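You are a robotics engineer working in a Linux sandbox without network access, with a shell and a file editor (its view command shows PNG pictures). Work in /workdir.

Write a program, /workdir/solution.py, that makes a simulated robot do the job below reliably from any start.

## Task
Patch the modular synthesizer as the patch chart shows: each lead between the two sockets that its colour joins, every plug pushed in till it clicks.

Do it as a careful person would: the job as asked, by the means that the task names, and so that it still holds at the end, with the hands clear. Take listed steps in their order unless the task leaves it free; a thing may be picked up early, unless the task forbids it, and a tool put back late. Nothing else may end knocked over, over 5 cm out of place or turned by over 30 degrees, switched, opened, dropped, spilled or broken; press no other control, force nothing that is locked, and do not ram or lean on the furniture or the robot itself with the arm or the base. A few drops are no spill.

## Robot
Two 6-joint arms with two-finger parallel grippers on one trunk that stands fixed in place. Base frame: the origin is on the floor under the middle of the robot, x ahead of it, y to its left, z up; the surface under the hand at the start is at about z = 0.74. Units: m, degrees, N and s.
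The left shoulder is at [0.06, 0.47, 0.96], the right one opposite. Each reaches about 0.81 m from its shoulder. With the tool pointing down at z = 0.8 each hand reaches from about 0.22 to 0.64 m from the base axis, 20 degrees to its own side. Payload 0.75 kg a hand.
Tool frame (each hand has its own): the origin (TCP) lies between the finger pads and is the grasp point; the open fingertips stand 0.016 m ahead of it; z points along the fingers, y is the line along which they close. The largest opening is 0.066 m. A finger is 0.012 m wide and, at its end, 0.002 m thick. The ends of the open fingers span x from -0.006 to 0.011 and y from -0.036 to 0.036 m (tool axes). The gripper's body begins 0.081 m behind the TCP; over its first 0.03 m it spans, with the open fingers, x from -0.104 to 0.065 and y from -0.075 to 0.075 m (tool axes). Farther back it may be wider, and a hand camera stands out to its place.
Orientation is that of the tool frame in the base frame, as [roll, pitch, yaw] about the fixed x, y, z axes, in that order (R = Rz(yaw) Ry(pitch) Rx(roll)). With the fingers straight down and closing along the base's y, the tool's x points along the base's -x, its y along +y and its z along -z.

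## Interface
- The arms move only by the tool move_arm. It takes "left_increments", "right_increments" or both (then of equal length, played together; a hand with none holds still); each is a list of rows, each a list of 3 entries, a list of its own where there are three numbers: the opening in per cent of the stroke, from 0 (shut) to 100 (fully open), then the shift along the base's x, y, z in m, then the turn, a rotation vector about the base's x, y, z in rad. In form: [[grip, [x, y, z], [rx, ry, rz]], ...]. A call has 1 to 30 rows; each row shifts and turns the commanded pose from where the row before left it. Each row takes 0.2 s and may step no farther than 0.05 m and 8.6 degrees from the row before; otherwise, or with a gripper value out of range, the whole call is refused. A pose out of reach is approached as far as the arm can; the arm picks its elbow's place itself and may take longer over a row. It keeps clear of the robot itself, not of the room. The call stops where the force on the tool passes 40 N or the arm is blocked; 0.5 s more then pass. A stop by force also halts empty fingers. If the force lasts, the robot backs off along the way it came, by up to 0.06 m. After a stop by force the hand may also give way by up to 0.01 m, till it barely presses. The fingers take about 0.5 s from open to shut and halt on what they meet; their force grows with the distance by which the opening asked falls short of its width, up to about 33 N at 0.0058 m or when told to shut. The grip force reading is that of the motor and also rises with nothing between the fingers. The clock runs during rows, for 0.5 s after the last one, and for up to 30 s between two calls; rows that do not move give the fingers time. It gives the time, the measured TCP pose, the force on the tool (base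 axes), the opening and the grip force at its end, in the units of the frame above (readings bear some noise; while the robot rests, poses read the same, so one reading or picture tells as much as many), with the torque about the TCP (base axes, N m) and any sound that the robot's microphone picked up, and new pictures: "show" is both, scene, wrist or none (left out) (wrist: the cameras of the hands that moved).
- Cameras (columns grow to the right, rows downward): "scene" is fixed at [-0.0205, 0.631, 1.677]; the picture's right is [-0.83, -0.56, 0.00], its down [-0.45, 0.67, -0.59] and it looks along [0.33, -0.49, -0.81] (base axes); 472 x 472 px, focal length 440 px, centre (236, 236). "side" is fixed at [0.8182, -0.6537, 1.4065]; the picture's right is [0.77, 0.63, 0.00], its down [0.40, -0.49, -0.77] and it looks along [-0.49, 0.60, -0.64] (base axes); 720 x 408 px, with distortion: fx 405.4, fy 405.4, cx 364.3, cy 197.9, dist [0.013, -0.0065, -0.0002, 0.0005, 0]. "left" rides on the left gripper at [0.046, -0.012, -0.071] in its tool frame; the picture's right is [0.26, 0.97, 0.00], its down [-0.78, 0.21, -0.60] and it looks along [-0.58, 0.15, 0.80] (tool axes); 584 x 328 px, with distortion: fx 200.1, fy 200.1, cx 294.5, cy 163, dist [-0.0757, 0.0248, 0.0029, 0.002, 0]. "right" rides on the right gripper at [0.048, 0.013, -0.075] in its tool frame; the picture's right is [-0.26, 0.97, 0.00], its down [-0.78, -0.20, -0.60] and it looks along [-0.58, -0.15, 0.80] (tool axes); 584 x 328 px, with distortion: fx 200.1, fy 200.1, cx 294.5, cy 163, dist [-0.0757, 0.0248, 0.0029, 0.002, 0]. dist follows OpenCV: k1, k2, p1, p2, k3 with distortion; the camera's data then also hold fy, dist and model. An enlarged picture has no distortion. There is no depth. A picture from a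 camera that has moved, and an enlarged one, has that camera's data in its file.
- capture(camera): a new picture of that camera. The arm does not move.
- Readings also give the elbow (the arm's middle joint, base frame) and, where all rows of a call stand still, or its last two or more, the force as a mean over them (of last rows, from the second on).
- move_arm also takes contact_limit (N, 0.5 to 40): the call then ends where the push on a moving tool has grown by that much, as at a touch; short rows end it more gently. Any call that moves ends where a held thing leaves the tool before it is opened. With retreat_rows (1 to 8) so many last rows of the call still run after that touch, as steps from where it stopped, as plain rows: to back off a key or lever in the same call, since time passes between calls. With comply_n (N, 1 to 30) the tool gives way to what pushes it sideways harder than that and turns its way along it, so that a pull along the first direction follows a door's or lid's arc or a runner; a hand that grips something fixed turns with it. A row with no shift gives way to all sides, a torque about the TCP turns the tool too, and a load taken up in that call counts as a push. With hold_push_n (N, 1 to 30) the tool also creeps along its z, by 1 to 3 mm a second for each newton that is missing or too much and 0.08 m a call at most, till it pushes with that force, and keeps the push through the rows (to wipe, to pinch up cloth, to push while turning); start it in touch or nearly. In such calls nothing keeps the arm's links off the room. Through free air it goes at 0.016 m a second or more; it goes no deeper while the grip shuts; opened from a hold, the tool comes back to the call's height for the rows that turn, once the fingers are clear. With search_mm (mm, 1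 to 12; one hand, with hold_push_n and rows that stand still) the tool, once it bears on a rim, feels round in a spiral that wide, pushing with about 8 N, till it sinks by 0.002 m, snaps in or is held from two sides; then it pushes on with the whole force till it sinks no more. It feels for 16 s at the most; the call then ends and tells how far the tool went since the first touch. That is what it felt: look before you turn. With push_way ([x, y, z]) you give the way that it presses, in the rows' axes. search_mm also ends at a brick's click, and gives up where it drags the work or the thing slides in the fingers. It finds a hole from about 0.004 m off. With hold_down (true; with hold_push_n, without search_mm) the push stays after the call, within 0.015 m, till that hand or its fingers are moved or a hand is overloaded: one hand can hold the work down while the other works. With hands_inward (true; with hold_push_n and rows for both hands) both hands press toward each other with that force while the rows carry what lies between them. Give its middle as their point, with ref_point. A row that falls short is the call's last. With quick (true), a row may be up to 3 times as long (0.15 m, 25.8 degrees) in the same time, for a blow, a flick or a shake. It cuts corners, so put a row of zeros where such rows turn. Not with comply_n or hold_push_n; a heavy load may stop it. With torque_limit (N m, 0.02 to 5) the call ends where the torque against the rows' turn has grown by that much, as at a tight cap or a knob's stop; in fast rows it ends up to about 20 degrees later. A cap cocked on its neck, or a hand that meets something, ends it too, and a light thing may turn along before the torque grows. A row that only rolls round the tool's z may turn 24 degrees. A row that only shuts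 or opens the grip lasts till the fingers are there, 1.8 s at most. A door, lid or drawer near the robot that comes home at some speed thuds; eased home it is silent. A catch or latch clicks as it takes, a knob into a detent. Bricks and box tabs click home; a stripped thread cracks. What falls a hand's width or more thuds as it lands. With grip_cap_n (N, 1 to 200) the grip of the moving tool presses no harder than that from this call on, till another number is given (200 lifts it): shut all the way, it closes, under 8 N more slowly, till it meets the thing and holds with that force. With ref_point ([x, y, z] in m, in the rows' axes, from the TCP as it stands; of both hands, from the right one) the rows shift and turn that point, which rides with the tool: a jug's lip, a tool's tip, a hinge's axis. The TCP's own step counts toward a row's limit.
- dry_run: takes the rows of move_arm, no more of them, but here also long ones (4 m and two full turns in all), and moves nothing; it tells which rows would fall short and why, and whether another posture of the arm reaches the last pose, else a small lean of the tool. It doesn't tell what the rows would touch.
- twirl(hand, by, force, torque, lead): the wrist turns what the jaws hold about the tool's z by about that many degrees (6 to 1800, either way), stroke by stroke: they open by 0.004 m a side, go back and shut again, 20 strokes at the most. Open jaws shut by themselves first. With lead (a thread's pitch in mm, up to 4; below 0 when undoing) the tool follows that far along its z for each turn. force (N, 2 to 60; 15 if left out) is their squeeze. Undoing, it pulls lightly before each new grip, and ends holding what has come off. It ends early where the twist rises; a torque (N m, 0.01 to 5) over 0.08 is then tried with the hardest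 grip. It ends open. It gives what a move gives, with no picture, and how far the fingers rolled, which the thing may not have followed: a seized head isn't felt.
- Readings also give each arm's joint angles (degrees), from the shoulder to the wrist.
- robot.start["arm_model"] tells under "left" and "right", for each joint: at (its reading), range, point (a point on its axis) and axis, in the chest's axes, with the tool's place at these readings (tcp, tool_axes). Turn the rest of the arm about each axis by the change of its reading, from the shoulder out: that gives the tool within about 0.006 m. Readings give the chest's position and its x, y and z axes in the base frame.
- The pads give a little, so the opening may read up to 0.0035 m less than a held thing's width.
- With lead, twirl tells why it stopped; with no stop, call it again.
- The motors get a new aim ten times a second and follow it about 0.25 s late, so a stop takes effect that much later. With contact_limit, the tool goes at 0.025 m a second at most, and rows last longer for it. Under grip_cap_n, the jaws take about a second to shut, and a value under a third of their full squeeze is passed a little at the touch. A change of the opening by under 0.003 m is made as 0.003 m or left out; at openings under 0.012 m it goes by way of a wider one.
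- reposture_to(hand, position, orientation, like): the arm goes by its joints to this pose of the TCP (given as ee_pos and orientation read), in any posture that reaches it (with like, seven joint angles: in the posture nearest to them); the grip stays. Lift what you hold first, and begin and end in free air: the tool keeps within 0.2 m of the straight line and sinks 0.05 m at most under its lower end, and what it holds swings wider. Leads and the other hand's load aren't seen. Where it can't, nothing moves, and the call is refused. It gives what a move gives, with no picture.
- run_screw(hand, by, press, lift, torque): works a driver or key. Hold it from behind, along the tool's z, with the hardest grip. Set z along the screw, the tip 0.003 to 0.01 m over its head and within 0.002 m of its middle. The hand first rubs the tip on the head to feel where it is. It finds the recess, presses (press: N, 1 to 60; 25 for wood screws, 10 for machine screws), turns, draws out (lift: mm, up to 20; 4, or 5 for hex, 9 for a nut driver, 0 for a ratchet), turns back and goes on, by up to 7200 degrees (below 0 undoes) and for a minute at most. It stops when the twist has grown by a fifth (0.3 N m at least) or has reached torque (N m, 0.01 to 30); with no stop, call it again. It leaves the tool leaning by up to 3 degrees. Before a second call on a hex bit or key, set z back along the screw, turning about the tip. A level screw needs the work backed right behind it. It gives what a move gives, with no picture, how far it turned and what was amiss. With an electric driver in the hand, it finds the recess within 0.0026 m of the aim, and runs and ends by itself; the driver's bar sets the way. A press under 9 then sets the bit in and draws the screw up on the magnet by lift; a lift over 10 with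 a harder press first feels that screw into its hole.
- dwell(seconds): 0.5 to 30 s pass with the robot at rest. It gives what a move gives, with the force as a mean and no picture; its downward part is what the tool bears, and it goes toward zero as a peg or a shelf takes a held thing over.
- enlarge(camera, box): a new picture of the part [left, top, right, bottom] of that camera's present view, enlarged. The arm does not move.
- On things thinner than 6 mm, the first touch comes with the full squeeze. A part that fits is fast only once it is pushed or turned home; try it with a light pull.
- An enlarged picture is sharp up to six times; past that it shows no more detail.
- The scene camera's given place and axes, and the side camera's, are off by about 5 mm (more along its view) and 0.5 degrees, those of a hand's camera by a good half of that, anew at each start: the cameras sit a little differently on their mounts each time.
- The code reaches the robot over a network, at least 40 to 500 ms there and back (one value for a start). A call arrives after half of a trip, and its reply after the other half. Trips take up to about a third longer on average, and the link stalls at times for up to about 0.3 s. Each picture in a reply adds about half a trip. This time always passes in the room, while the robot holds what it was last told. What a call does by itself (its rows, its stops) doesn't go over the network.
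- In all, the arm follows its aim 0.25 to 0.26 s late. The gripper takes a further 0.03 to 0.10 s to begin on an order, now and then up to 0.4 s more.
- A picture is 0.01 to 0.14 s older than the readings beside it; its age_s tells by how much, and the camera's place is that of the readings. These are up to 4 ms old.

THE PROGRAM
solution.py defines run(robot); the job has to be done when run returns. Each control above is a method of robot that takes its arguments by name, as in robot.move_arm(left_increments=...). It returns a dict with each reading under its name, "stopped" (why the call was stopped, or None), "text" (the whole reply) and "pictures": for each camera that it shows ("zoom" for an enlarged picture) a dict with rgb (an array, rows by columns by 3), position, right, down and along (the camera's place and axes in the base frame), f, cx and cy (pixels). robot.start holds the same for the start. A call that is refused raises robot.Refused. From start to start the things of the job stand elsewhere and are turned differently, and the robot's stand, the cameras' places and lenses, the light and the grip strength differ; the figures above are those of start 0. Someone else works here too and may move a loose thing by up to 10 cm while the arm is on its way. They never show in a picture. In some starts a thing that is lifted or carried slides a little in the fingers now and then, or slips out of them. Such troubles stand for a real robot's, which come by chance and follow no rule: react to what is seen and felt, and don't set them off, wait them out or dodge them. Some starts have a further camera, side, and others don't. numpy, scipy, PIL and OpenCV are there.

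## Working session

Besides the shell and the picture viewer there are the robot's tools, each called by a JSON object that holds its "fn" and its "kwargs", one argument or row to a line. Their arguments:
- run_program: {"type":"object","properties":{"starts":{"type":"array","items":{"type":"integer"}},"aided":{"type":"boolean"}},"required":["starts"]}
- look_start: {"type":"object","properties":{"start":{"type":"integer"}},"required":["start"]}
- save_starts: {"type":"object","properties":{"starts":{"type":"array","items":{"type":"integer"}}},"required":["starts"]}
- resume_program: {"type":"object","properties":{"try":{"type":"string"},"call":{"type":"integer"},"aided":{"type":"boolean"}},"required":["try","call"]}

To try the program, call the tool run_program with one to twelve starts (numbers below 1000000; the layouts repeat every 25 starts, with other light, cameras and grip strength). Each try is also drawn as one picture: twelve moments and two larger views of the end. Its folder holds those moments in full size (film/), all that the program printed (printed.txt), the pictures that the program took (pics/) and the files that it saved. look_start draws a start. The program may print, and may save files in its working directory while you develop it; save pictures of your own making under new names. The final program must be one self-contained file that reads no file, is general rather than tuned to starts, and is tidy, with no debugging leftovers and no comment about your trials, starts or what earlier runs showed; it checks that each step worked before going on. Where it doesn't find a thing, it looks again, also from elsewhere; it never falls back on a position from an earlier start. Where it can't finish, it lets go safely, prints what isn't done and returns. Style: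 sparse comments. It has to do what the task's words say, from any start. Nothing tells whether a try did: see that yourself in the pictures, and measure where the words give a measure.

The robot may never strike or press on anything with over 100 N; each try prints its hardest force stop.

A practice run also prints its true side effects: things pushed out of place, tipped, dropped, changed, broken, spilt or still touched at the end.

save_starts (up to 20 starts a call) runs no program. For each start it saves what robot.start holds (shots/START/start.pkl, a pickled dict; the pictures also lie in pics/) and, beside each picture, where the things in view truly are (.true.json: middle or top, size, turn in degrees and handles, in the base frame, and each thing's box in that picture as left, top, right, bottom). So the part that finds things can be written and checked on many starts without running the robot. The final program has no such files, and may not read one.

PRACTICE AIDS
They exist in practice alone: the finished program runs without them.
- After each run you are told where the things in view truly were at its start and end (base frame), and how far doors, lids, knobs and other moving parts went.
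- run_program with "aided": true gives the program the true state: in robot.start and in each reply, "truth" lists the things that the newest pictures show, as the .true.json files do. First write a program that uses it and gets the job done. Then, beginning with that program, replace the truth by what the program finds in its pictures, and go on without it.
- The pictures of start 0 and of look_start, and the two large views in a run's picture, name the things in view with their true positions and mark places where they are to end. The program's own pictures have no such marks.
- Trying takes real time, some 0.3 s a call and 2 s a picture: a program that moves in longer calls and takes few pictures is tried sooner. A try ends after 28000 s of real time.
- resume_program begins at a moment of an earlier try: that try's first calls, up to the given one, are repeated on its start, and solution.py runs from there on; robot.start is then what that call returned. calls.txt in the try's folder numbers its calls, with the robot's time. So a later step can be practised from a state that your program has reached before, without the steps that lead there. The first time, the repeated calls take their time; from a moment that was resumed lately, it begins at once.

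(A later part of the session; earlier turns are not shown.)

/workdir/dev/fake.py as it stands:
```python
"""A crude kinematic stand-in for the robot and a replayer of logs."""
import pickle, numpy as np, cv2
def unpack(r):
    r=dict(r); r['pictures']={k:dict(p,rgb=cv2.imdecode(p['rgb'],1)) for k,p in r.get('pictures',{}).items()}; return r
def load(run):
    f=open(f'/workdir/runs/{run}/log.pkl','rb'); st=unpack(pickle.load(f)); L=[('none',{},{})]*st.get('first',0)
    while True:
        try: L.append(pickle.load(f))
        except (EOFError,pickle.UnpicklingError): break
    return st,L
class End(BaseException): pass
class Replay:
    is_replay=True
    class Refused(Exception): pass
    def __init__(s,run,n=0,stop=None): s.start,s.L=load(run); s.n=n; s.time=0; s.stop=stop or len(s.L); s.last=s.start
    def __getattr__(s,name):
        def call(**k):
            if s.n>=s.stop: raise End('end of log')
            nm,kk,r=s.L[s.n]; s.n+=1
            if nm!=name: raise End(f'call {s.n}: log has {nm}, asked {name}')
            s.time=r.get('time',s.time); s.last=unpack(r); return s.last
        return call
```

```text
truly, at the end (base frame, m): red synthesizer lead middle [0.371, -0.01, 0.869]; red synthesizer plug middle [0.437, -0.006, 0.808], turned 10.0 degrees; red synthesizer plug middle [0.429, 0.059, 0.808], turned 179.0 degrees; yellow synthesizer lead middle [0.359, -0.034, 0.835]; yellow synthesizer plug middle [0.383, 0.053, 0.809], turned 93.0 degrees; yellow synthesizer plug middle [0.453, -0.137, 0.808], turned -38.0 degrees; blue synthesizer lead middle [0.343, -0.046, 0.828]; blue synthesizer plug middle [0.346, -0.018, 0.808], turned -31.0 degrees; blue synthesizer plug middle [0.445, -0.072, 0.808], turned -170.0 degrees; green synthesizer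 lead middle [0.459, -0.078, 0.85]; green synthesizer plug middle [0.461, -0.203, 0.808], turned 32.0 degrees; green synthesizer plug middle [0.354, -0.083, 0.808], turned -39.0 degrees; orange synthesizer lead middle [0.445, -0.106, 0.865]; orange synthesizer plug middle [0.408, -0.143, 0.808], turned -49.0 degrees; orange synthesizer plug middle [0.416, -0.208, 0.808], turned 130.0 degrees; modular amplifier knob middle [0.502, -0.198, 0.807], turned to 0.0 degrees (shut -135.0, open 135.0)
truly, parts that move: modular keys knob turns from -135 (shut) to 135 (open) degrees: -0 at the start, -0 to -0 on the way, 0 at the end; modular amplifier knob turns from -135 (shut) to 135 (open) degrees: -0 at the start, -0 to -0 on the way, 0 at the end; modular oscillator knob turns from -135 (shut) to 135 (open) degrees: -0 at the start, -0 to -0 on the way, 0 at the end; modular envelope knob turns from -135 (shut) to 135 (open) degrees: -0 at the start, -0 to -0 on the way, 0 at the end; modular filter knob turns from -135 (shut) to 135 (open) degrees: -0 at the start, -0 to -0 on the way, 0 at the end
All leads are patched.

start 204: the program ran to its end; ended at 1093 s after 511 calls; force stops 0; side effects: none; picture: runs/033_start204/film.png
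truly, at the start (base frame, m): red synthesizer lead middle [0.423, -0.407, 0.743]; red synthesizer plug middle [0.563, -0.357, 0.747], turned 101.0 degrees; red synthesizer plug middle [0.571, -0.401, 0.747], turned 101.0 degrees; yellow synthesizer lead middle [0.438, 0.31, 0.743]; yellow synthesizer plug middle [0.584, 0.279, 0.747], turned 68.0 degrees; yellow synthesizer plug middle [0.567, 0.239, 0.747], turned 71.0 degrees; blue synthesizer lead middle [0.457, -0.542, 0.743]; blue synthesizer plug middle [0.591, -0.478, 0.747], turned 107.0 degrees; blue synthesizer plug middle [0.604, -0.52, 0.747], turned 107.0 degrees; green synthesizer lead middle [0.374, 0.301, 0.744]; green synthesizer plug middle [0.502, 0.373, 0.748], turned 106.0 degrees; green synthesizer plug middle [0.52, 0.334, 0.747], turned 108.0 degrees; orange synthesizer lead middle [0.494, 0.094, 0.743]; orange synthesizer plug middle [0.639, 0.079, 0.747], turned 82.0 degrees; orange synthesizer plug middle [0.633, 0.035, 0.747], turned 82.0 degrees; modular amplifier knob middle [0.495, -0.227, 0.807], turned to -0.0 degrees (shut -135.0, open 135.0)
truly, at the end (base frame, m): red synthesizer lead middle [0.498, -0.063, 0.846]; red synthesizer plug middle [0.457, -0.028, 0.808], turned -170.0 degrees; red synthesizer plug middle [0.459, 0.038, 0.808], turned 70.0 degrees; yellow synthesizer lead middle [0.362, -0.047, 0.872]; yellow synthesizer plug middle [0.455, -0.16, 0.808], turned -9.0 degrees; yellow synthesizer plug middle [0.413, 0.039, 0.808], turned -149.0 degrees; blue synthesizer lead middle [0.36, -0.123, 0.838]; blue synthesizer plug middle [0.456, -0.094, 0.808], turned 123.0 degrees; blue synthesizer plug middle [0.365, -0.026, 0.808], turned 88.0 degrees; green synthesizer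 lead middle [0.367, -0.19, 0.852]; green synthesizer plug middle [0.364, -0.092, 0.808], turned 17.0 degrees; green synthesizer plug middle [0.454, -0.226, 0.808], turned 121.0 degrees; orange synthesizer lead middle [0.438, -0.156, 0.853]; orange synthesizer plug middle [0.408, -0.225, 0.808], turned 142.0 degrees; orange synthesizer plug middle [0.409, -0.159, 0.808], turned -39.0 degrees; modular amplifier knob middle [0.495, -0.227, 0.807], turned to -0.0 degrees (shut -135.0, open 135.0)
truly, parts that move: modular amplifier knob turns from -135 (shut) to 135 (open) degrees: -0 at the start, -0 to -0 on the way, -0 at the end; modular keys knob turns from -135 (shut) to 135 (open) degrees: -0 at the start, -0 to -0 on the way, -0 at the end; modular oscillator knob turns from -135 (shut) to 135 (open) degrees: -0 at the start, -0 to -0 on the way, -0 at the end; modular envelope knob turns from -135 (shut) to 135 (open) degrees: -0 at the start, -0 to -0 on the way, -0 at the end; modular filter knob turns from -135 (shut) to 135 (open) degrees: -0 at the start, -0 to -0 on the way, -0 at the end
All leads are patched.

start 205: the program ran to its end; ended at 1447 s after 621 calls; force stops 0; side effects: none; picture: runs/033_start205/film.png
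truly, at the start (base frame, m): red synthesizer lead middle [0.441, -0.269, 0.743]; red synthesizer plug middle [0.589, -0.255, 0.747], turned 87.0 degrees; red synthesizer plug middle [0.586, -0.3, 0.747], turned 87.0 degrees; yellow synthesizer lead middle [0.534, 0.315, 0.743]; yellow synthesizer plug middle [0.666, 0.337, 0.747], turned 112.0 degrees; yellow synthesizer plug middle [0.682, 0.296, 0.747], turned 112.0 degrees; blue synthesizer lead middle [0.511, -0.397, 0.743]; blue synthesizer plug middle [0.657, -0.367, 0.747], turned 93.0 degrees; blue synthesizer plug middle [0.659, -0.411, 0.747], turned 93.0 degrees; green synthesizer lead middle [0.398, 0.481, 0.743]; green synthesizer plug middle [0.543, 0.515, 0.747], turned 95.0 degrees; green synthesizer plug middle [0.546, 0.471, 0.747], turned 95.0 degrees; orange synthesizer lead middle [0.442, 0.187, 0.743]; orange synthesizer plug middle [0.551, 0.288, 0.747], turned 124.0 degrees; orange synthesizer plug middle [0.576, 0.252, 0.747], turned 124.0 degrees; modular synthesizer middle [0.504, -0.012, 0.771], turned -77.0 degrees
truly, at the end (base frame, m): red synthesizer lead middle [0.455, 0.05, 0.895]; red synthesizer plug middle [0.496, 0.121, 0.808], turned -13.0 degrees; red synthesizer plug middle [0.51, 0.057, 0.808], turned -159.0 degrees; yellow synthesizer lead middle [0.466, 0.27, 0.801]; yellow synthesizer plug middle [0.608, 0.176, 0.768], turned -117.0 degrees; yellow synthesizer plug middle [0.473, 0.248, 0.748], turned 19.0 degrees; blue synthesizer lead middle [0.449, -0.049, 0.829]; blue synthesizer plug middle [0.525, -0.007, 0.808], turned 122.0 degrees; blue synthesizer plug middle [0.421, 0.036, 0.808], turned 125.0 degrees; green synthesizer lead middle [0.542, -0.018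, 0.845]; green synthesizer plug middle [0.435, -0.028, 0.808], turned 40.0 degrees; green synthesizer plug middle [0.554, -0.136, 0.808], turned -103.0 degrees; orange synthesizer lead middle [0.556, -0.052, 0.856]; orange synthesizer plug middle [0.495, -0.082, 0.809], turned -28.0 degrees; orange synthesizer plug middle [0.51, -0.146, 0.808], turned 56.0 degrees; modular keys knob middle [0.536, 0.13, 0.807], turned to 0.0 degrees (shut -135.0, open 135.0)
truly, parts that move: modular keys knob turns from -135 (shut) to 135 (open) degrees: -0 at the start, -0 to -0 on the way, 0 at the end; modular oscillator knob turns from -135 (shut) to 135 (open) degrees: -0 at the start, -0 to -0 on the way, -0 at the end; modular envelope knob turns from -135 (shut) to 135 (open) degrees: -0 at the start, -0 to -0 on the way, -0 at the end; modular amplifier knob turns from -135 (shut) to 135 (open) degrees: -0 at the start, -0 to -0 on the way, 0 at the end; modular filter knob turns from -135 (shut) to 135 (open) degrees: -0 at the start, -0 to -0 on the way, -0 at the end
yellow lead: no loose yellow plug was found
yellow lead: the left arm fell short: stopped in row 7 (left hand): the arm was blocked (hand on something outside); the commanded pose is now the measured one
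yellow lead: the right arm fell short: stopped in row 28 (right hand): the arm was blocked; the commanded pose is now the measured one
yellow lead: the yellow plug is not where it was
yellow lead: the yellow plug is not where it was
yellow lead: the yellow plug is not where it was
orange lead: the orange plug is not where it was
yellow lead: the yellow plug is not where it was
yellow lead: the yellow plug is not where it was
yellow lead: the yellow plug is not where it was
yellow lead: the left hand missed the plug
yellow lead: the yellow plug is not where it was
yellow lead: no steady view of the yellow plug
yellow lead: the yellow plug is not where it was
yellow lead: the yellow plug is not where it was
yellow lead: no steady view of the yellow plug
yellow lead: the yellow plug is not where it was
yellow lead: the yellow plug is not where it was
yellow lead: no steady view of the yellow plug
Not patched: yellow.

start 206: the program ran to its end; ended at 2431 s after 1093 calls; force stops 0; side effects: none; picture: runs/033_start206/film.png
truly, at the start (base frame, m): red synthesizer lead middle [0.3, -0.117, 0.743]; red synthesizer plug middle [0.445, -0.148, 0.747], turned 69.0 degrees; red synthesizer plug middle [0.429, -0.189, 0.747], turned 69.0 degrees; yellow synthesizer lead middle [0.401, 0.402, 0.743]; yellow synthesizer plug middle [0.529, 0.477, 0.747], turned 112.0 degrees; yellow synthesizer plug middle [0.546, 0.436, 0.747], turned 112.0 degrees; blue synthesizer lead middle [0.481, -0.075, 0.743]; blue synthesizer plug middle [0.621, -0.124, 0.747], turned 63.0 degrees; blue synthesizer plug middle [0.601, -0.163, 0.747], turned 63.0 degrees; green synthesizer lead middle [0.406, 0.649, 0.743]; green synthesizer plug middle [0.552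, 0.621, 0.747], turned 70.0 degrees; green synthesizer plug middle [0.537, 0.579, 0.747], turned 70.0 degrees; orange synthesizer lead middle [0.3, 0.361, 0.744]; orange synthesizer plug middle [0.449, 0.368, 0.748], turned 86.0 degrees; orange synthesizer plug middle [0.444, 0.324, 0.747], turned 84.0 degrees; modular synthesizer middle [0.482, 0.107, 0.771], turned -84.0 degrees
truly, at the end (base frame, m): red synthesizer lead middle [0.548, 0.291, 0.848]; red synthesizer plug middle [0.537, 0.27, 0.816], turned 63.0 degrees; red synthesizer plug middle [0.524, 0.206, 0.815], turned -50.0 degrees; yellow synthesizer lead middle [0.357, 0.269, 0.745]; yellow synthesizer plug middle [0.332, 0.331, 0.749], turned -83.0 degrees; yellow synthesizer plug middle [0.412, 0.41, 0.748], turned 161.0 degrees; blue synthesizer lead middle [0.496, 0.238, 0.831]; blue synthesizer plug middle [0.511, 0.141, 0.812], turned -112.0 degrees; blue synthesizer plug middle [0.454, 0.372, 0.749], turned -113.0 degrees; green synthesizer lead middle [0.406, 0.649, 0.743]; green synthesizer plug middle [0.552, 0.621, 0.747], turned 70.0 degrees; green synthesizer plug middle [0.537, 0.579, 0.747], turned 70.0 degrees; orange synthesizer lead middle [0.305, 0.364, 0.742]; orange synthesizer plug middle [0.449, 0.358, 0.747], turned 75.0 degrees; orange synthesizer plug middle [0.449, 0.32, 0.747], turned 82.0 degrees; modular keys knob middle [0.577, 0.262, 0.815], turned to 0.0 degrees (shut -135.0, open 135.0)
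truly, parts that move: modular keys knob turns from -135 (shut) to 135 (open) degrees: -0 at the start, -0 to -0 on the way, 0 at the end; modular oscillator knob turns from -135 (shut) to 135 (open) degrees: -0 at the start, -0 to -0 on the way, 0 at the end; modular envelope knob turns from -135 (shut) to 135 (open) degrees: -0 at the start, -0 to -0 on the way, 0 at the end; modular amplifier knob turns from -135 (shut) to 135 (open) degrees: -0 at the start, -0 to -0 on the way, 0 at the end; modular filter knob turns from -135 (shut) to 135 (open) degrees: 0 at the start, 0 to 0 on the way, -0 at the end
blue lead: the pin did not find its socket
blue lead: the plug has slipped in the fingers
blue lead: the pin did not find its socket
blue lead: the plug has slipped in the fingers
blue lead: the plug has slipped in the fingers
blue lead: the pin did not find its socket
red lead: the pin did not find its socket
red lead: the plug has slipped in the fingers
red lead: the right hand missed the plug
red lead: the pin did not find its socket
Stopped: it takes too long.
Not patched: orange, yellow, green, blue.

start 207: the program ran to its end; ended at 1230 s after 576 calls; force stops 0; side effects: none; picture: runs/033_start207/film.png
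truly, at the start (base frame, m): red synthesizer lead middle [0.559, -0.203, 0.743]; red synthesizer plug middle [0.7, -0.25, 0.747], turned 63.0 degrees; red synthesizer plug middle [0.68, -0.29, 0.747], turned 63.0 degrees; yellow synthesizer lead middle [0.54, 0.215, 0.745]; yellow synthesizer plug middle [0.658, 0.302, 0.747], turned 114.0 degrees; yellow synthesizer plug middle [0.676, 0.261, 0.747], turned 114.0 degrees; blue synthesizer lead middle [0.318, -0.336, 0.742]; blue synthesizer plug middle [0.455, -0.395, 0.747], turned 59.0 degrees; blue synthesizer plug middle [0.432, -0.432, 0.747], turned 59.0 degrees; green synthesizer lead middle [0.373, 0.435, 0.743]; green synthesizer plug middle [0.521, 0.438, 0.747], turned 83.0 degrees; green synthesizer plug middle [0.515, 0.394, 0.747], turned 83.0 degrees; orange synthesizer lead middle [0.345, 0.312, 0.743]; orange synthesizer plug middle [0.474, 0.239, 0.747], turned 52.0 degrees; orange synthesizer plug middle [0.447, 0.204, 0.747], turned 52.0 degrees; modular keys knob middle [0.592, 0.063, 0.807], turned to -0.0 degrees (shut -135.0, open 135.0)
truly, at the end (base frame, m): red synthesizer lead middle [0.529, 0.017, 0.839]; red synthesizer plug middle [0.539, 0.012, 0.808], turned -85.0 degrees; red synthesizer plug middle [0.554, 0.077, 0.808], turned 34.0 degrees; yellow synthesizer lead middle [0.541, 0.031, 0.831]; yellow synthesizer plug middle [0.509, -0.116, 0.808], turned -6.0 degrees; yellow synthesizer plug middle [0.509, 0.087, 0.808], turned -89.0 degrees; blue synthesizer lead middle [0.429, -0.064, 0.829]; blue synthesizer plug middle [0.524, -0.052, 0.808], turned -147.0 degrees; blue synthesizer plug middle [0.45, 0.033, 0.808], turned 126.0 degrees; green synthesizer lead middle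 [0.52, -0.049, 0.867]; green synthesizer plug middle [0.494, -0.18, 0.808], turned 66.0 degrees; green synthesizer plug middle [0.435, -0.031, 0.808], turned -14.0 degrees; orange synthesizer lead middle [0.498, -0.068, 0.874]; orange synthesizer plug middle [0.449, -0.17, 0.809], turned 80.0 degrees; orange synthesizer plug middle [0.464, -0.106, 0.808], turned -20.0 degrees; modular amplifier knob middle [0.534, -0.19, 0.807], turned to -0.0 degrees (shut -135.0, open 135.0)
truly, parts that move: modular keys knob turns from -135 (shut) to 135 (open) degrees: -0 at the start, -0 to -0 on the way, 0 at the end; modular amplifier knob turns from -135 (shut) to 135 (open) degrees: -0 at the start, -0 to -0 on the way, -0 at the end; modular oscillator knob turns from -135 (shut) to 135 (open) degrees: -0 at the start, -0 to -0 on the way, -0 at the end; modular envelope knob turns from -135 (shut) to 135 (open) degrees: -0 at the start, -0 to -0 on the way, -0 at the end; modular filter knob turns from -135 (shut) to 135 (open) degrees: -0 at the start, -0 to -0 on the way, 0 at the end
yellow lead: the plug cannot be passed on as the left hand holds it
All leads are patched.

start 208: the program ran to its end; ended at 1102 s after 472 calls; force stops 0; side effects: none; picture: runs/033_start208/film.png
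truly, at the start (base frame, m): red synthesizer lead middle [0.428, -0.375, 0.744]; red synthesizer plug middle [0.573, -0.343, 0.747], turned 95.0 degrees; red synthesizer plug middle [0.574, -0.388, 0.747], turned 92.0 degrees; yellow synthesizer lead middle [0.37, 0.276, 0.743]; yellow synthesizer plug middle [0.518, 0.281, 0.747], turned 84.0 degrees; yellow synthesizer plug middle [0.514, 0.237, 0.747], turned 84.0 degrees; blue synthesizer lead middle [0.351, -0.412, 0.743]; blue synthesizer plug middle [0.494, -0.438, 0.748], turned 71.0 degrees; blue synthesizer plug middle [0.486, -0.479, 0.747], turned 72.0 degrees; green synthesizer lead middle [0.292, 0.409, 0.743]; green synthesizer plug middle [0.44, 0.416, 0.747], turned 85.0 degrees; green synthesizer plug middle [0.436, 0.373, 0.747], turned 85.0 degrees; orange synthesizer lead middle [0.354, 0.132, 0.743]; orange synthesizer plug middle [0.498, 0.166, 0.747], turned 95.0 degrees; orange synthesizer plug middle [0.502, 0.122, 0.747], turned 95.0 degrees; modular keys knob middle [0.554, 0.039, 0.807], turned to -0.0 degrees (shut -135.0, open 135.0)
truly, at the end (base frame, m): red synthesizer lead middle [0.548, -0.077, 0.888]; red synthesizer plug middle [0.527, -0.034, 0.809], turned -162.0 degrees; red synthesizer plug middle [0.514, 0.03, 0.808], turned 117.0 degrees; yellow synthesizer lead middle [0.454, -0.058, 0.837]; yellow synthesizer plug middle [0.469, 0.021, 0.808], turned 84.0 degrees; yellow synthesizer plug middle [0.554, -0.164, 0.808], turned -25.0 degrees; blue synthesizer lead middle [0.563, -0.082, 0.854]; blue synthesizer plug middle [0.54, -0.099, 0.808], turned 138.0 degrees; blue synthesizer plug middle [0.437, -0.053, 0.808], turned -168.0 degrees; green synthesizer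 lead middle [0.551, -0.103, 0.891]; green synthesizer plug middle [0.567, -0.228, 0.808], turned 52.0 degrees; green synthesizer plug middle [0.45, -0.117, 0.808], turned -17.0 degrees; orange synthesizer lead middle [0.494, -0.142, 0.902]; orange synthesizer plug middle [0.509, -0.173, 0.808], turned -25.0 degrees; orange synthesizer plug middle [0.522, -0.238, 0.808], turned -169.0 degrees; modular amplifier knob middle [0.607, -0.22, 0.807], turned to 0.0 degrees (shut -135.0, open 135.0)
truly, parts that move: modular keys knob turns from -135 (shut) to 135 (open) degrees: -0 at the start, -0 to -0 on the way, 0 at the end; modular amplifier knob turns from -135 (shut) to 135 (open) degrees: -0 at the start, -0 to -0 on the way, 0 at the end; modular oscillator knob turns from -135 (shut) to 135 (open) degrees: -0 at the start, -0 to -0 on the way, 0 at the end; modular envelope knob turns from -135 (shut) to 135 (open) degrees: -0 at the start, -0 to -0 on the way, 0 at the end; modular filter knob turns from -135 (shut) to 135 (open) degrees: 0 at the start, 0 to 0 on the way, 0 at the end
All leads are patched.

start 209: the program ran to its end; ended at 1451 s after 653 calls; force stops 0; side effects: none; picture: runs/033_start209/film.png
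truly, at the start (base frame, m): red synthesizer lead middle [0.387, -0.366, 0.743]; red synthesizer plug middle [0.529, -0.325, 0.747], turned 97.0 degrees; red synthesizer plug middle [0.535, -0.369, 0.747], turned 97.0 degrees; yellow synthesizer lead middle [0.301, 0.335, 0.743]; yellow synthesizer plug middle [0.438, 0.277, 0.747], turned 58.0 degrees; yellow synthesizer plug middle [0.413, 0.238, 0.748], turned 60.0 degrees; blue synthesizer lead middle [0.423, -0.529, 0.743]; blue synthesizer plug middle [0.557, -0.466, 0.747], turned 107.0 degrees; blue synthesizer plug middle [0.57, -0.508, 0.747], turned 107.0 degrees; green synthesizer lead middle [0.341, 0.469, 0.743]; green synthesizer plug middle [0.479, 0.416, 0.747], turned 61.0 degrees; green synthesizer plug middle [0.458, 0.378, 0.747], turned 61.0 degrees; orange synthesizer lead middle [0.415, 0.242, 0.743]; orange synthesizer plug middle [0.56, 0.216, 0.747], turned 71.0 degrees; orange synthesizer plug middle [0.548, 0.173, 0.747], turned 71.0 degrees; modular synthesizer middle [0.521, -0.107, 0.771], turned -85.0 degrees
truly, at the end (base frame, m): red synthesizer lead middle [0.547, -0.077, 0.832]; red synthesizer plug middle [0.538, -0.039, 0.808], turned 119.0 degrees; red synthesizer plug middle [0.532, 0.026, 0.809], turned -170.0 degrees; yellow synthesizer lead middle [0.485, -0.027, 0.843]; yellow synthesizer plug middle [0.487, 0.023, 0.808], turned 125.0 degrees; yellow synthesizer plug middle [0.549, -0.171, 0.808], turned -13.0 degrees; blue synthesizer lead middle [0.516, -0.131, 0.829]; blue synthesizer plug middle [0.446, -0.047, 0.808], turned -170.0 degrees; blue synthesizer plug middle [0.543, -0.105, 0.808], turned 115.0 degrees; green synthesizer lead middle [0.543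, -0.11, 0.852]; green synthesizer plug middle [0.554, -0.237, 0.808], turned 127.0 degrees; green synthesizer plug middle [0.452, -0.113, 0.808], turned -5.0 degrees; orange synthesizer lead middle [0.437, -0.193, 0.892]; orange synthesizer plug middle [0.503, -0.175, 0.809], turned -15.0 degrees; orange synthesizer plug middle [0.508, -0.241, 0.808], turned -149.0 degrees; modular amplifier knob middle [0.595, -0.233, 0.807], turned to 0.0 degrees (shut -135.0, open 135.0)
truly, parts that move: modular amplifier knob turns from -135 (shut) to 135 (open) degrees: -0 at the start, -0 to -0 on the way, 0 at the end; modular keys knob turns from -135 (shut) to 135 (open) degrees: -0 at the start, -0 to -0 on the way, 0 at the end; modular oscillator knob turns from -135 (shut) to 135 (open) degrees: -0 at the start, -0 to -0 on the way, -0 at the end; modular envelope knob turns from -135 (shut) to 135 (open) degrees: -0 at the start, -0 to -0 on the way, 0 at the end; modular filter knob turns from -135 (shut) to 135 (open) degrees: 0 at the start, 0 to 0 on the way, -0 at the end
red lead: a straight move is out of reach
yellow lead: the right arm fell short: stopped in row 12 (right hand): the arm was blocked; the commanded pose is now the measured one
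yellow lead: the plug did not click
orange lead: the plug did not click
All leads are patched.

start 210: the program ran to its end; ended at 1027 s after 473 calls; force stops 0; side effects: none; picture: runs/033_start210/film.png
truly, at the start (base frame, m): red synthesizer lead middle [0.451, -0.266, 0.743]; red synthesizer plug middle [0.597, -0.245, 0.747], turned 90.0 degrees; red synthesizer plug middle [0.597, -0.289, 0.747], turned 90.0 degrees; yellow synthesizer lead middle [0.285, 0.329, 0.743]; yellow synthesizer plug middle [0.428, 0.368, 0.747], turned 97.0 degrees; yellow synthesizer plug middle [0.434, 0.325, 0.747], turned 97.0 degrees; blue synthesizer lead middle [0.41, -0.434, 0.743]; blue synthesizer plug middle [0.533, -0.352, 0.747], turned 115.0 degrees; blue synthesizer plug middle [0.552, -0.391, 0.747], turned 115.0 degrees; green synthesizer lead middle [0.355, 0.421, 0.743]; green synthesizer plug middle [0.492, 0.478, 0.747], turned 105.0 degrees; green synthesizer plug middle [0.503, 0.436, 0.747], turned 105.0 degrees; orange synthesizer lead middle [0.402, 0.297, 0.743]; orange synthesizer plug middle [0.551, 0.316, 0.747], turned 71.0 degrees; orange synthesizer plug middle [0.537, 0.274, 0.747], turned 71.0 degrees; modular synthesizer middle [0.51, 0.0, 0.771], turned -90.0 degrees
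truly, at the end (base frame, m): red synthesizer lead middle [0.541, 0.023, 0.855]; red synthesizer plug middle [0.532, 0.132, 0.808], turned -11.0 degrees; red synthesizer plug middle [0.532, 0.066, 0.808], turned -156.0 degrees; yellow synthesizer lead middle [0.525, 0.08, 0.837]; yellow synthesizer plug middle [0.532, -0.066, 0.808], turned -22.0 degrees; yellow synthesizer plug middle [0.486, 0.132, 0.808], turned -65.0 degrees; blue synthesizer lead middle [0.437, -0.003, 0.838]; blue synthesizer plug middle [0.44, 0.066, 0.808], turned -2.0 degrees; blue synthesizer plug middle [0.532, 0.0, 0.809], turned -162.0 degrees; green synthesizer lead middle [0.534, 0.0, 0.865]; green synthesizer plug middle [0.533, -0.132, 0.808], turned 62.0 degrees; green synthesizer plug middle [0.44, -0.001, 0.808], turned -13.0 degrees; orange synthesizer lead middle [0.515, -0.026, 0.891]; orange synthesizer plug middle [0.487, -0.132, 0.808], turned 54.0 degrees; orange synthesizer plug middle [0.486, -0.066, 0.809], turned -20.0 degrees; modular amplifier knob middle [0.574, -0.132, 0.807], turned to -0.0 degrees (shut -135.0, open 135.0)
truly, parts that move: modular amplifier knob turns from -135 (shut) to 135 (open) degrees: -0 at the start, -0 to -0 on the way, -0 at the end; modular keys knob turns from -135 (shut) to 135 (open) degrees: -0 at the start, -0 to -0 on the way, -0 at the end; modular oscillator knob turns from -135 (shut) to 135 (open) degrees: -0 at the start, -0 to -0 on the way, -0 at the end; modular envelope knob turns from -135 (shut) to 135 (open) degrees: -0 at the start, -0 to -0 on the way, -0 at the end; modular filter knob turns from -135 (shut) to 135 (open) degrees: -0 at the start, -0 to -0 on the way, -0 at the end
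All leads are patched.

start 211: the program ran to its end; ended at 1230 s after 519 calls; force stops 0; side effects: none; picture: runs/033_start211/film.png
truly, at the start (base frame, m): red synthesizer lead middle [0.395, -0.345, 0.743]; red synthesizer plug middle [0.509, -0.253, 0.747], turned 118.0 degrees; red synthesizer plug middle [0.534, -0.287, 0.747], turned 123.0 degrees; yellow synthesizer lead middle [0.268, 0.423, 0.743]; yellow synthesizer plug middle [0.401, 0.358, 0.747], turned 55.0 degrees; yellow synthesizer plug middle [0.376, 0.321, 0.747], turned 55.0 degrees; blue synthesizer lead middle [0.359, -0.357, 0.745]; blue synthesizer plug middle [0.505, -0.388, 0.748], turned 70.0 degrees; blue synthesizer plug middle [0.484, -0.436, 0.747], turned 68.0 degrees; green synthesizer lead middle [0.419, 0.493, 0.743]; green synthesizer plug middle [0.558, 0.44, 0.747], turned 61.0 degrees; green synthesizer plug middle [0.537, 0.402, 0.747], turned 61.0 degrees; orange synthesizer lead middle [0.34, 0.28, 0.743]; orange synthesizer plug middle [0.488, 0.29, 0.747], turned 85.0 degrees; orange synthesizer plug middle [0.485, 0.246, 0.747], turned 85.0 degrees; modular synthesizer middle [0.449, 0.015, 0.771], turned -85.0 degrees
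truly, at the end (base frame, m): red synthesizer lead middle [0.509, 0.05, 0.842]; red synthesizer plug middle [0.465, 0.082, 0.808], turned -157.0 degrees; red synthesizer plug middle [0.459, 0.148, 0.809], turned 143.0 degrees; yellow synthesizer lead middle [0.388, 0.04, 0.832]; yellow synthesizer plug middle [0.413, 0.144, 0.809], turned 109.0 degrees; yellow synthesizer plug middle [0.477, -0.049, 0.808], turned -34.0 degrees; blue synthesizer lead middle [0.38, 0.003, 0.83]; blue synthesizer plug middle [0.373, 0.074, 0.808], turned 44.0 degrees; blue synthesizer plug middle [0.471, 0.017, 0.808], turned -145.0 degrees; green synthesizer lead middle [0.478, 0.015, 0.86]; green synthesizer plug middle [0.483, -0.115, 0.808], turned 66.0 degrees; green synthesizer plug middle [0.38, 0.008, 0.809], turned -8.0 degrees; orange synthesizer lead middle [0.48, -0.015, 0.866]; orange synthesizer plug middle [0.437, -0.119, 0.808], turned 63.0 degrees; orange synthesizer plug middle [0.431, -0.053, 0.808], turned -28.0 degrees; modular keys knob middle [0.5, 0.152, 0.807], turned to -0.0 degrees (shut -135.0, open 135.0)
truly, parts that move: modular keys knob turns from -135 (shut) to 135 (open) degrees: -0 at the start, -0 to -0 on the way, -0 at the end; modular oscillator knob turns from -135 (shut) to 135 (open) degrees: -0 at the start, -0 to -0 on the way, -0 at the end; modular envelope knob turns from -135 (shut) to 135 (open) degrees: -0 at the start, -0 to -0 on the way, -0 at the end; modular amplifier knob turns from -135 (shut) to 135 (open) degrees: -0 at the start, -0 to -0 on the way, -0 at the end; modular filter knob turns from -135 (shut) to 135 (open) degrees: -0 at the start, -0 to -0 on the way, 0 at the end
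yellow lead: a straight move is out of reach
yellow lead: the right hand has lost its grip on the plug
All leads are patched.
```

```bash
cd /workdir/runs/033_start206; ls; ls pics | head -8; ls pics | wc -l; ls film | head -20; head -5 calls.txt | cut -c1-300; cat pics/$(ls pics | grep json | sed -n 20p) | cut -c1-600
```

```text
calls.txt
film
film.png
pics
printed.txt
solution.py
000_left.json
000_left.png
000_right.json
000_right.png
000_scene.json
000_scene.png
000_side.json
000_side.png
644
00_0s.png
01_51s.png
02_122s.png
03_199s.png
04_335s.png
05_528s.png
06_816s.png
07_1016s.png
08_1258s.png
09_1557s.png
10_2023s.png
11_2431s.png
1 1.4 s move_arm
2 5.1 s move_arm
3 5.3 s capture
4 7.7 s move_arm
5 11.0 s move_arm
{"position": [0.4923, -0.0176, 0.9839], "right": [-0.4385, -0.8254, -0.3554], "down": [-0.7709, 0.1423, 0.6208], "along": [-0.4619, 0.5462, -0.6987], "f": 200.1, "cx": 294.5, "cy": 163.0, "fy": 200.1, "dist": [-0.0757, 0.0248, 0.0029, 0.002, 0], "model": "radial", "age_s": 0.048}
```

View /workdir/runs/033_start206/film.png

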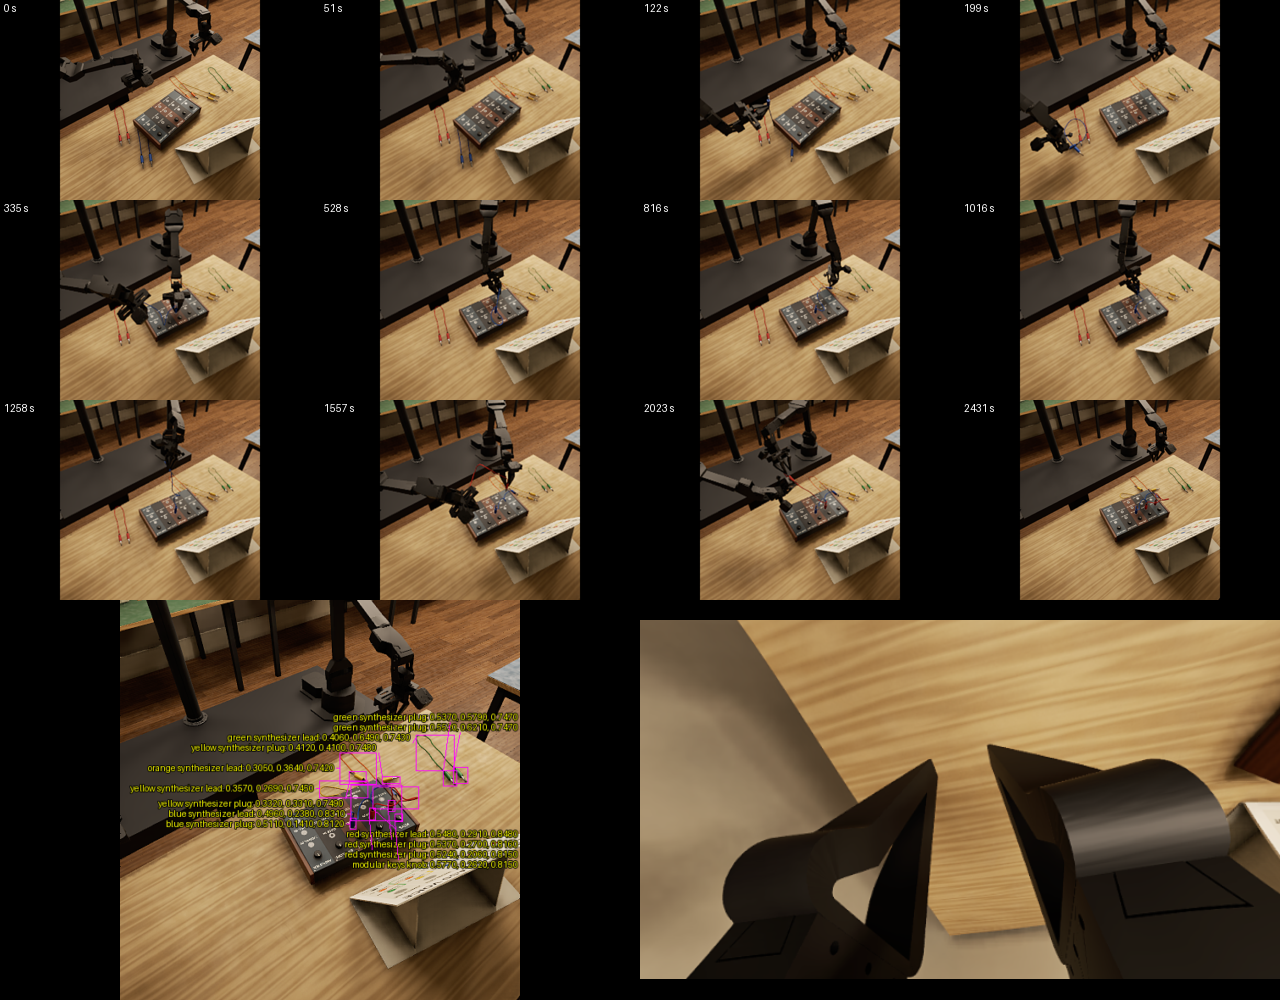

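View /workdir/runs/033_start205/film.png

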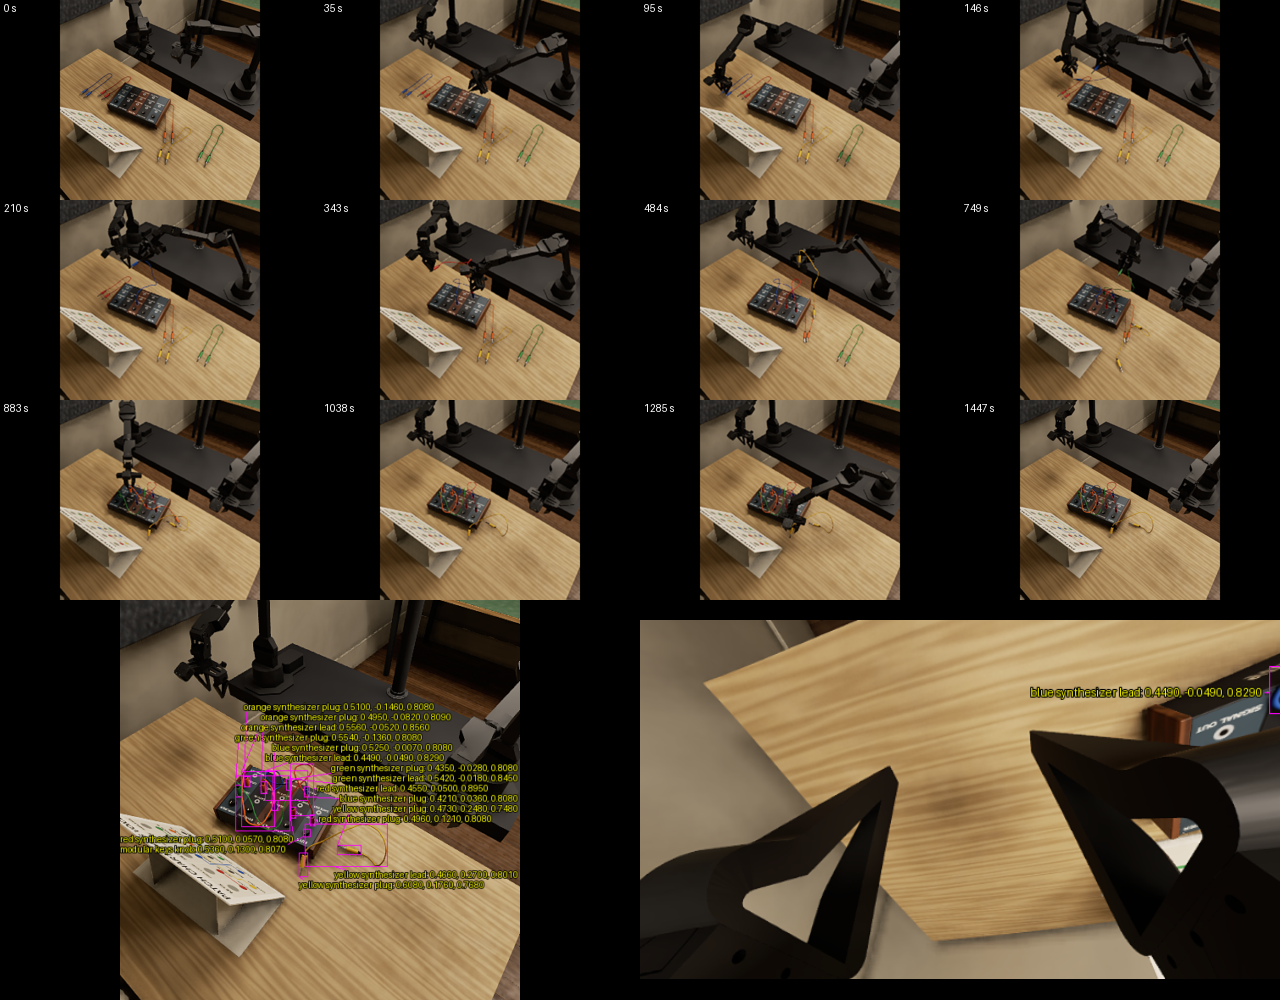

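```bash
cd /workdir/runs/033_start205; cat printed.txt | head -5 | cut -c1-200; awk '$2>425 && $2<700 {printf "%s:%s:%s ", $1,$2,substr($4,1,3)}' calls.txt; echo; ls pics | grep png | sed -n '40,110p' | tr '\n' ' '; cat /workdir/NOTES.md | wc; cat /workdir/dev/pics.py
```

```text
yellow lead: no loose yellow plug was found
yellow lead: the left arm fell short: stopped in row 7 (left hand): the arm was blocked (hand on something outside); the commanded pose is now the measured one
yellow lead: the right arm fell short: stopped in row 28 (right hand): the arm was blocked; the commanded pose is now the measured one
yellow lead: the yellow plug is not where it was
yellow lead: the yellow plug is not where it was
175:426.4:mov 176:429.4:mov 177:432.4:mov 178:435.4:mov 179:437.0:mov 180:438.3:mov 181:439.9:mov 182:442.9:mov 183:445.5:mov 184:447.2:mov 185:449.0:mov 186:450.8:mov 187:457.1:mov 188:457.2:enl 189:459.5:mov 190:460.9:mov 191:462.1:mov 192:464.0:mov 193:464.1:enl 194:471.6:mov 195:473.8:mov 196:473.9:enl 197:476.3:mov 198:483.9:mov 199:484.7:mov 200:484.8:enl 201:492.5:mov 202:493.9:mov 203:494.0:enl 204:495.5:mov 205:497.1:mov 206:498.2:mov 207:499.4:mov 208:500.6:mov 209:502.2:mov 210:502.3:enl 211:510.2:mov 212:512.3:mov 213:513.9:mov 214:515.9:mov 215:518.4:mov 216:521.0:mov 217:522.7:mov 218:523.9:dwe 219:526.2:mov 220:527.3:dwe 221:528.2:rep 222:529.4:mov 223:530.2:rep 224:536.5:mov 225:537.7:dwe 226:538.9:rep 227:543.0:mov 228:545.9:mov 229:547.1:mov 230:549.0:mov 231:555.6:mov 232:556.4:rep 233:558.2:mov 234:558.7:enl 235:559.8:enl 236:561.0:enl 237:562.3:enl 238:568.7:mov 239:568.8:enl 240:570.5:dwe 241:573.7:mov 242:577.8:mov 243:579.0:enl 244:586.6:mov 245:586.7:enl 246:588.5:dwe 247:593.1:mov 248:594.0:enl 249:601.3:mov 250:601.4:enl 251:603.2:dwe 252:606.5:mov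 253:611.0:mov 254:611.1:enl 255:613.3:mov 256:614.8:mov 257:616.0:mov 258:617.8:mov 259:617.9:enl 260:625.5:mov 261:628.1:mov 262:628.2:enl 263:631.7:mov 264:636.9:mov 265:637.0:enl 266:644.6:mov 267:644.7:enl 268:646.3:mov 269:647.9:mov 270:648.9:mov 271:650.1:mov 272:651.4:mov 273:653.0:mov 274:653.1:enl 275:658.1:mov 276:661.0:mov 277:666.4:mov 278:666.6:enl 279:668.9:mov 280:670.4:mov 281:671.6:mov 282:673.4:mov 283:673.5:enl 284:678.8:mov 285:678.9:enl 286:681.5:mov 287:687.4:mov 288:688.1:enl 289:695.6:mov 290:699.8:mov 291:699.9:enl 
103_zoom.png 106_zoom.png 112_zoom.png 114_left.png 116_zoom.png 119_zoom.png 135_right.png 137_zoom.png 142_zoom.png 146_zoom.png 149_zoom.png 153_zoom.png 159_zoom.png 160_right.png 162_zoom.png 168_zoom.png 170_zoom.png 172_left.png 174_zoom.png 177_zoom.png 191_zoom.png 194_zoom.png 200_zoom.png 202_left.png 204_zoom.png 207_zoom.png 221_right.png 223_left.png 226_zoom.png 231_zoom.png 234_zoom.png 239_zoom.png 242_zoom.png 249_zoom.png 252_left.png 253_left.png 254_left.png 255_left.png 256_left.png 257_left.png 264_right.png 274_left.png 275_zoom.png 276_zoom.png 277_zoom.png 278_zoom.png 281_zoom.png 284_left.png 285_zoom.png 287_zoom.png 289_left.png 290_zoom.png 293_zoom.png 295_left.png 297_zoom.png 302_zoom.png 305_zoom.png 309_zoom.png 311_zoom.png 318_zoom.png 319_left.png 320_left.png 322_zoom.png 328_zoom.png 330_zoom.png 332_right.png 333_zoom.png 336_zoom.png 351_zoom.png 353_zoom.png 360_zoom.png      22     432    2830
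"""python3 dev/pics.py run first last [cols scale] : montage of the pictures of those calls"""
import sys; sys.path.insert(0,'/workdir/dev')
from fake import *; from montage import montage
st,L=load(sys.argv[1]); sel=[]
for part in sys.argv[2].split(','):
    a,_,b=part.partition('-'); sel+=range(int(a),int(b or a)+1)
ims=[];lab=[]
for i in sel:
    if i>len(L): break
    n,k,r=L[i-1]
    for c,p in unpack(r)['pictures'].items():
        im=p['rgb'][...,::-1].copy()
        if im.shape[0]>330: im=cv2.resize(im,None,fx=328/im.shape[0],fy=328/im.shape[0],interpolation=cv2.INTER_AREA)
        ims.append(im[:,:584]); lab.append(f"{i} {k.get('camera',c)}")
montage(ims,int(sys.argv[3]) if len(sys.argv)>3 else 3,'/workdir/view/m1.png',float(sys.argv[4]) if len(sys.argv)>4 else 0.8,lab)
```

```bash
cd /workdir; ls; md5sum solution.py; wc -l src/*; ls runs | tail -15
```

```text
dev
pics
runs
shots
solution.py
src
src_tmp
src_v1
src_v2
src_v3
src_v4
src_v5
src_v6
src_v7
src_v8
src_v9
start0
view
2b0255ee1d7d7c6f153747160f8d0ba6  solution.py
   199 src/a_base.py
   129 src/b_arm.py
   237 src/c_panel.py
   208 src/d_plug.py
   327 src/e_rig.py
   124 src/f_find.py
   351 src/g_hand.py
   448 src/h_job.py
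  2023 total
032_start165
032_start169
032_start173
033_start200
033_start201
033_start202
033_start203
033_start204
033_start205
033_start206
033_start207
033_start208
033_start209
033_start210
033_start211
```

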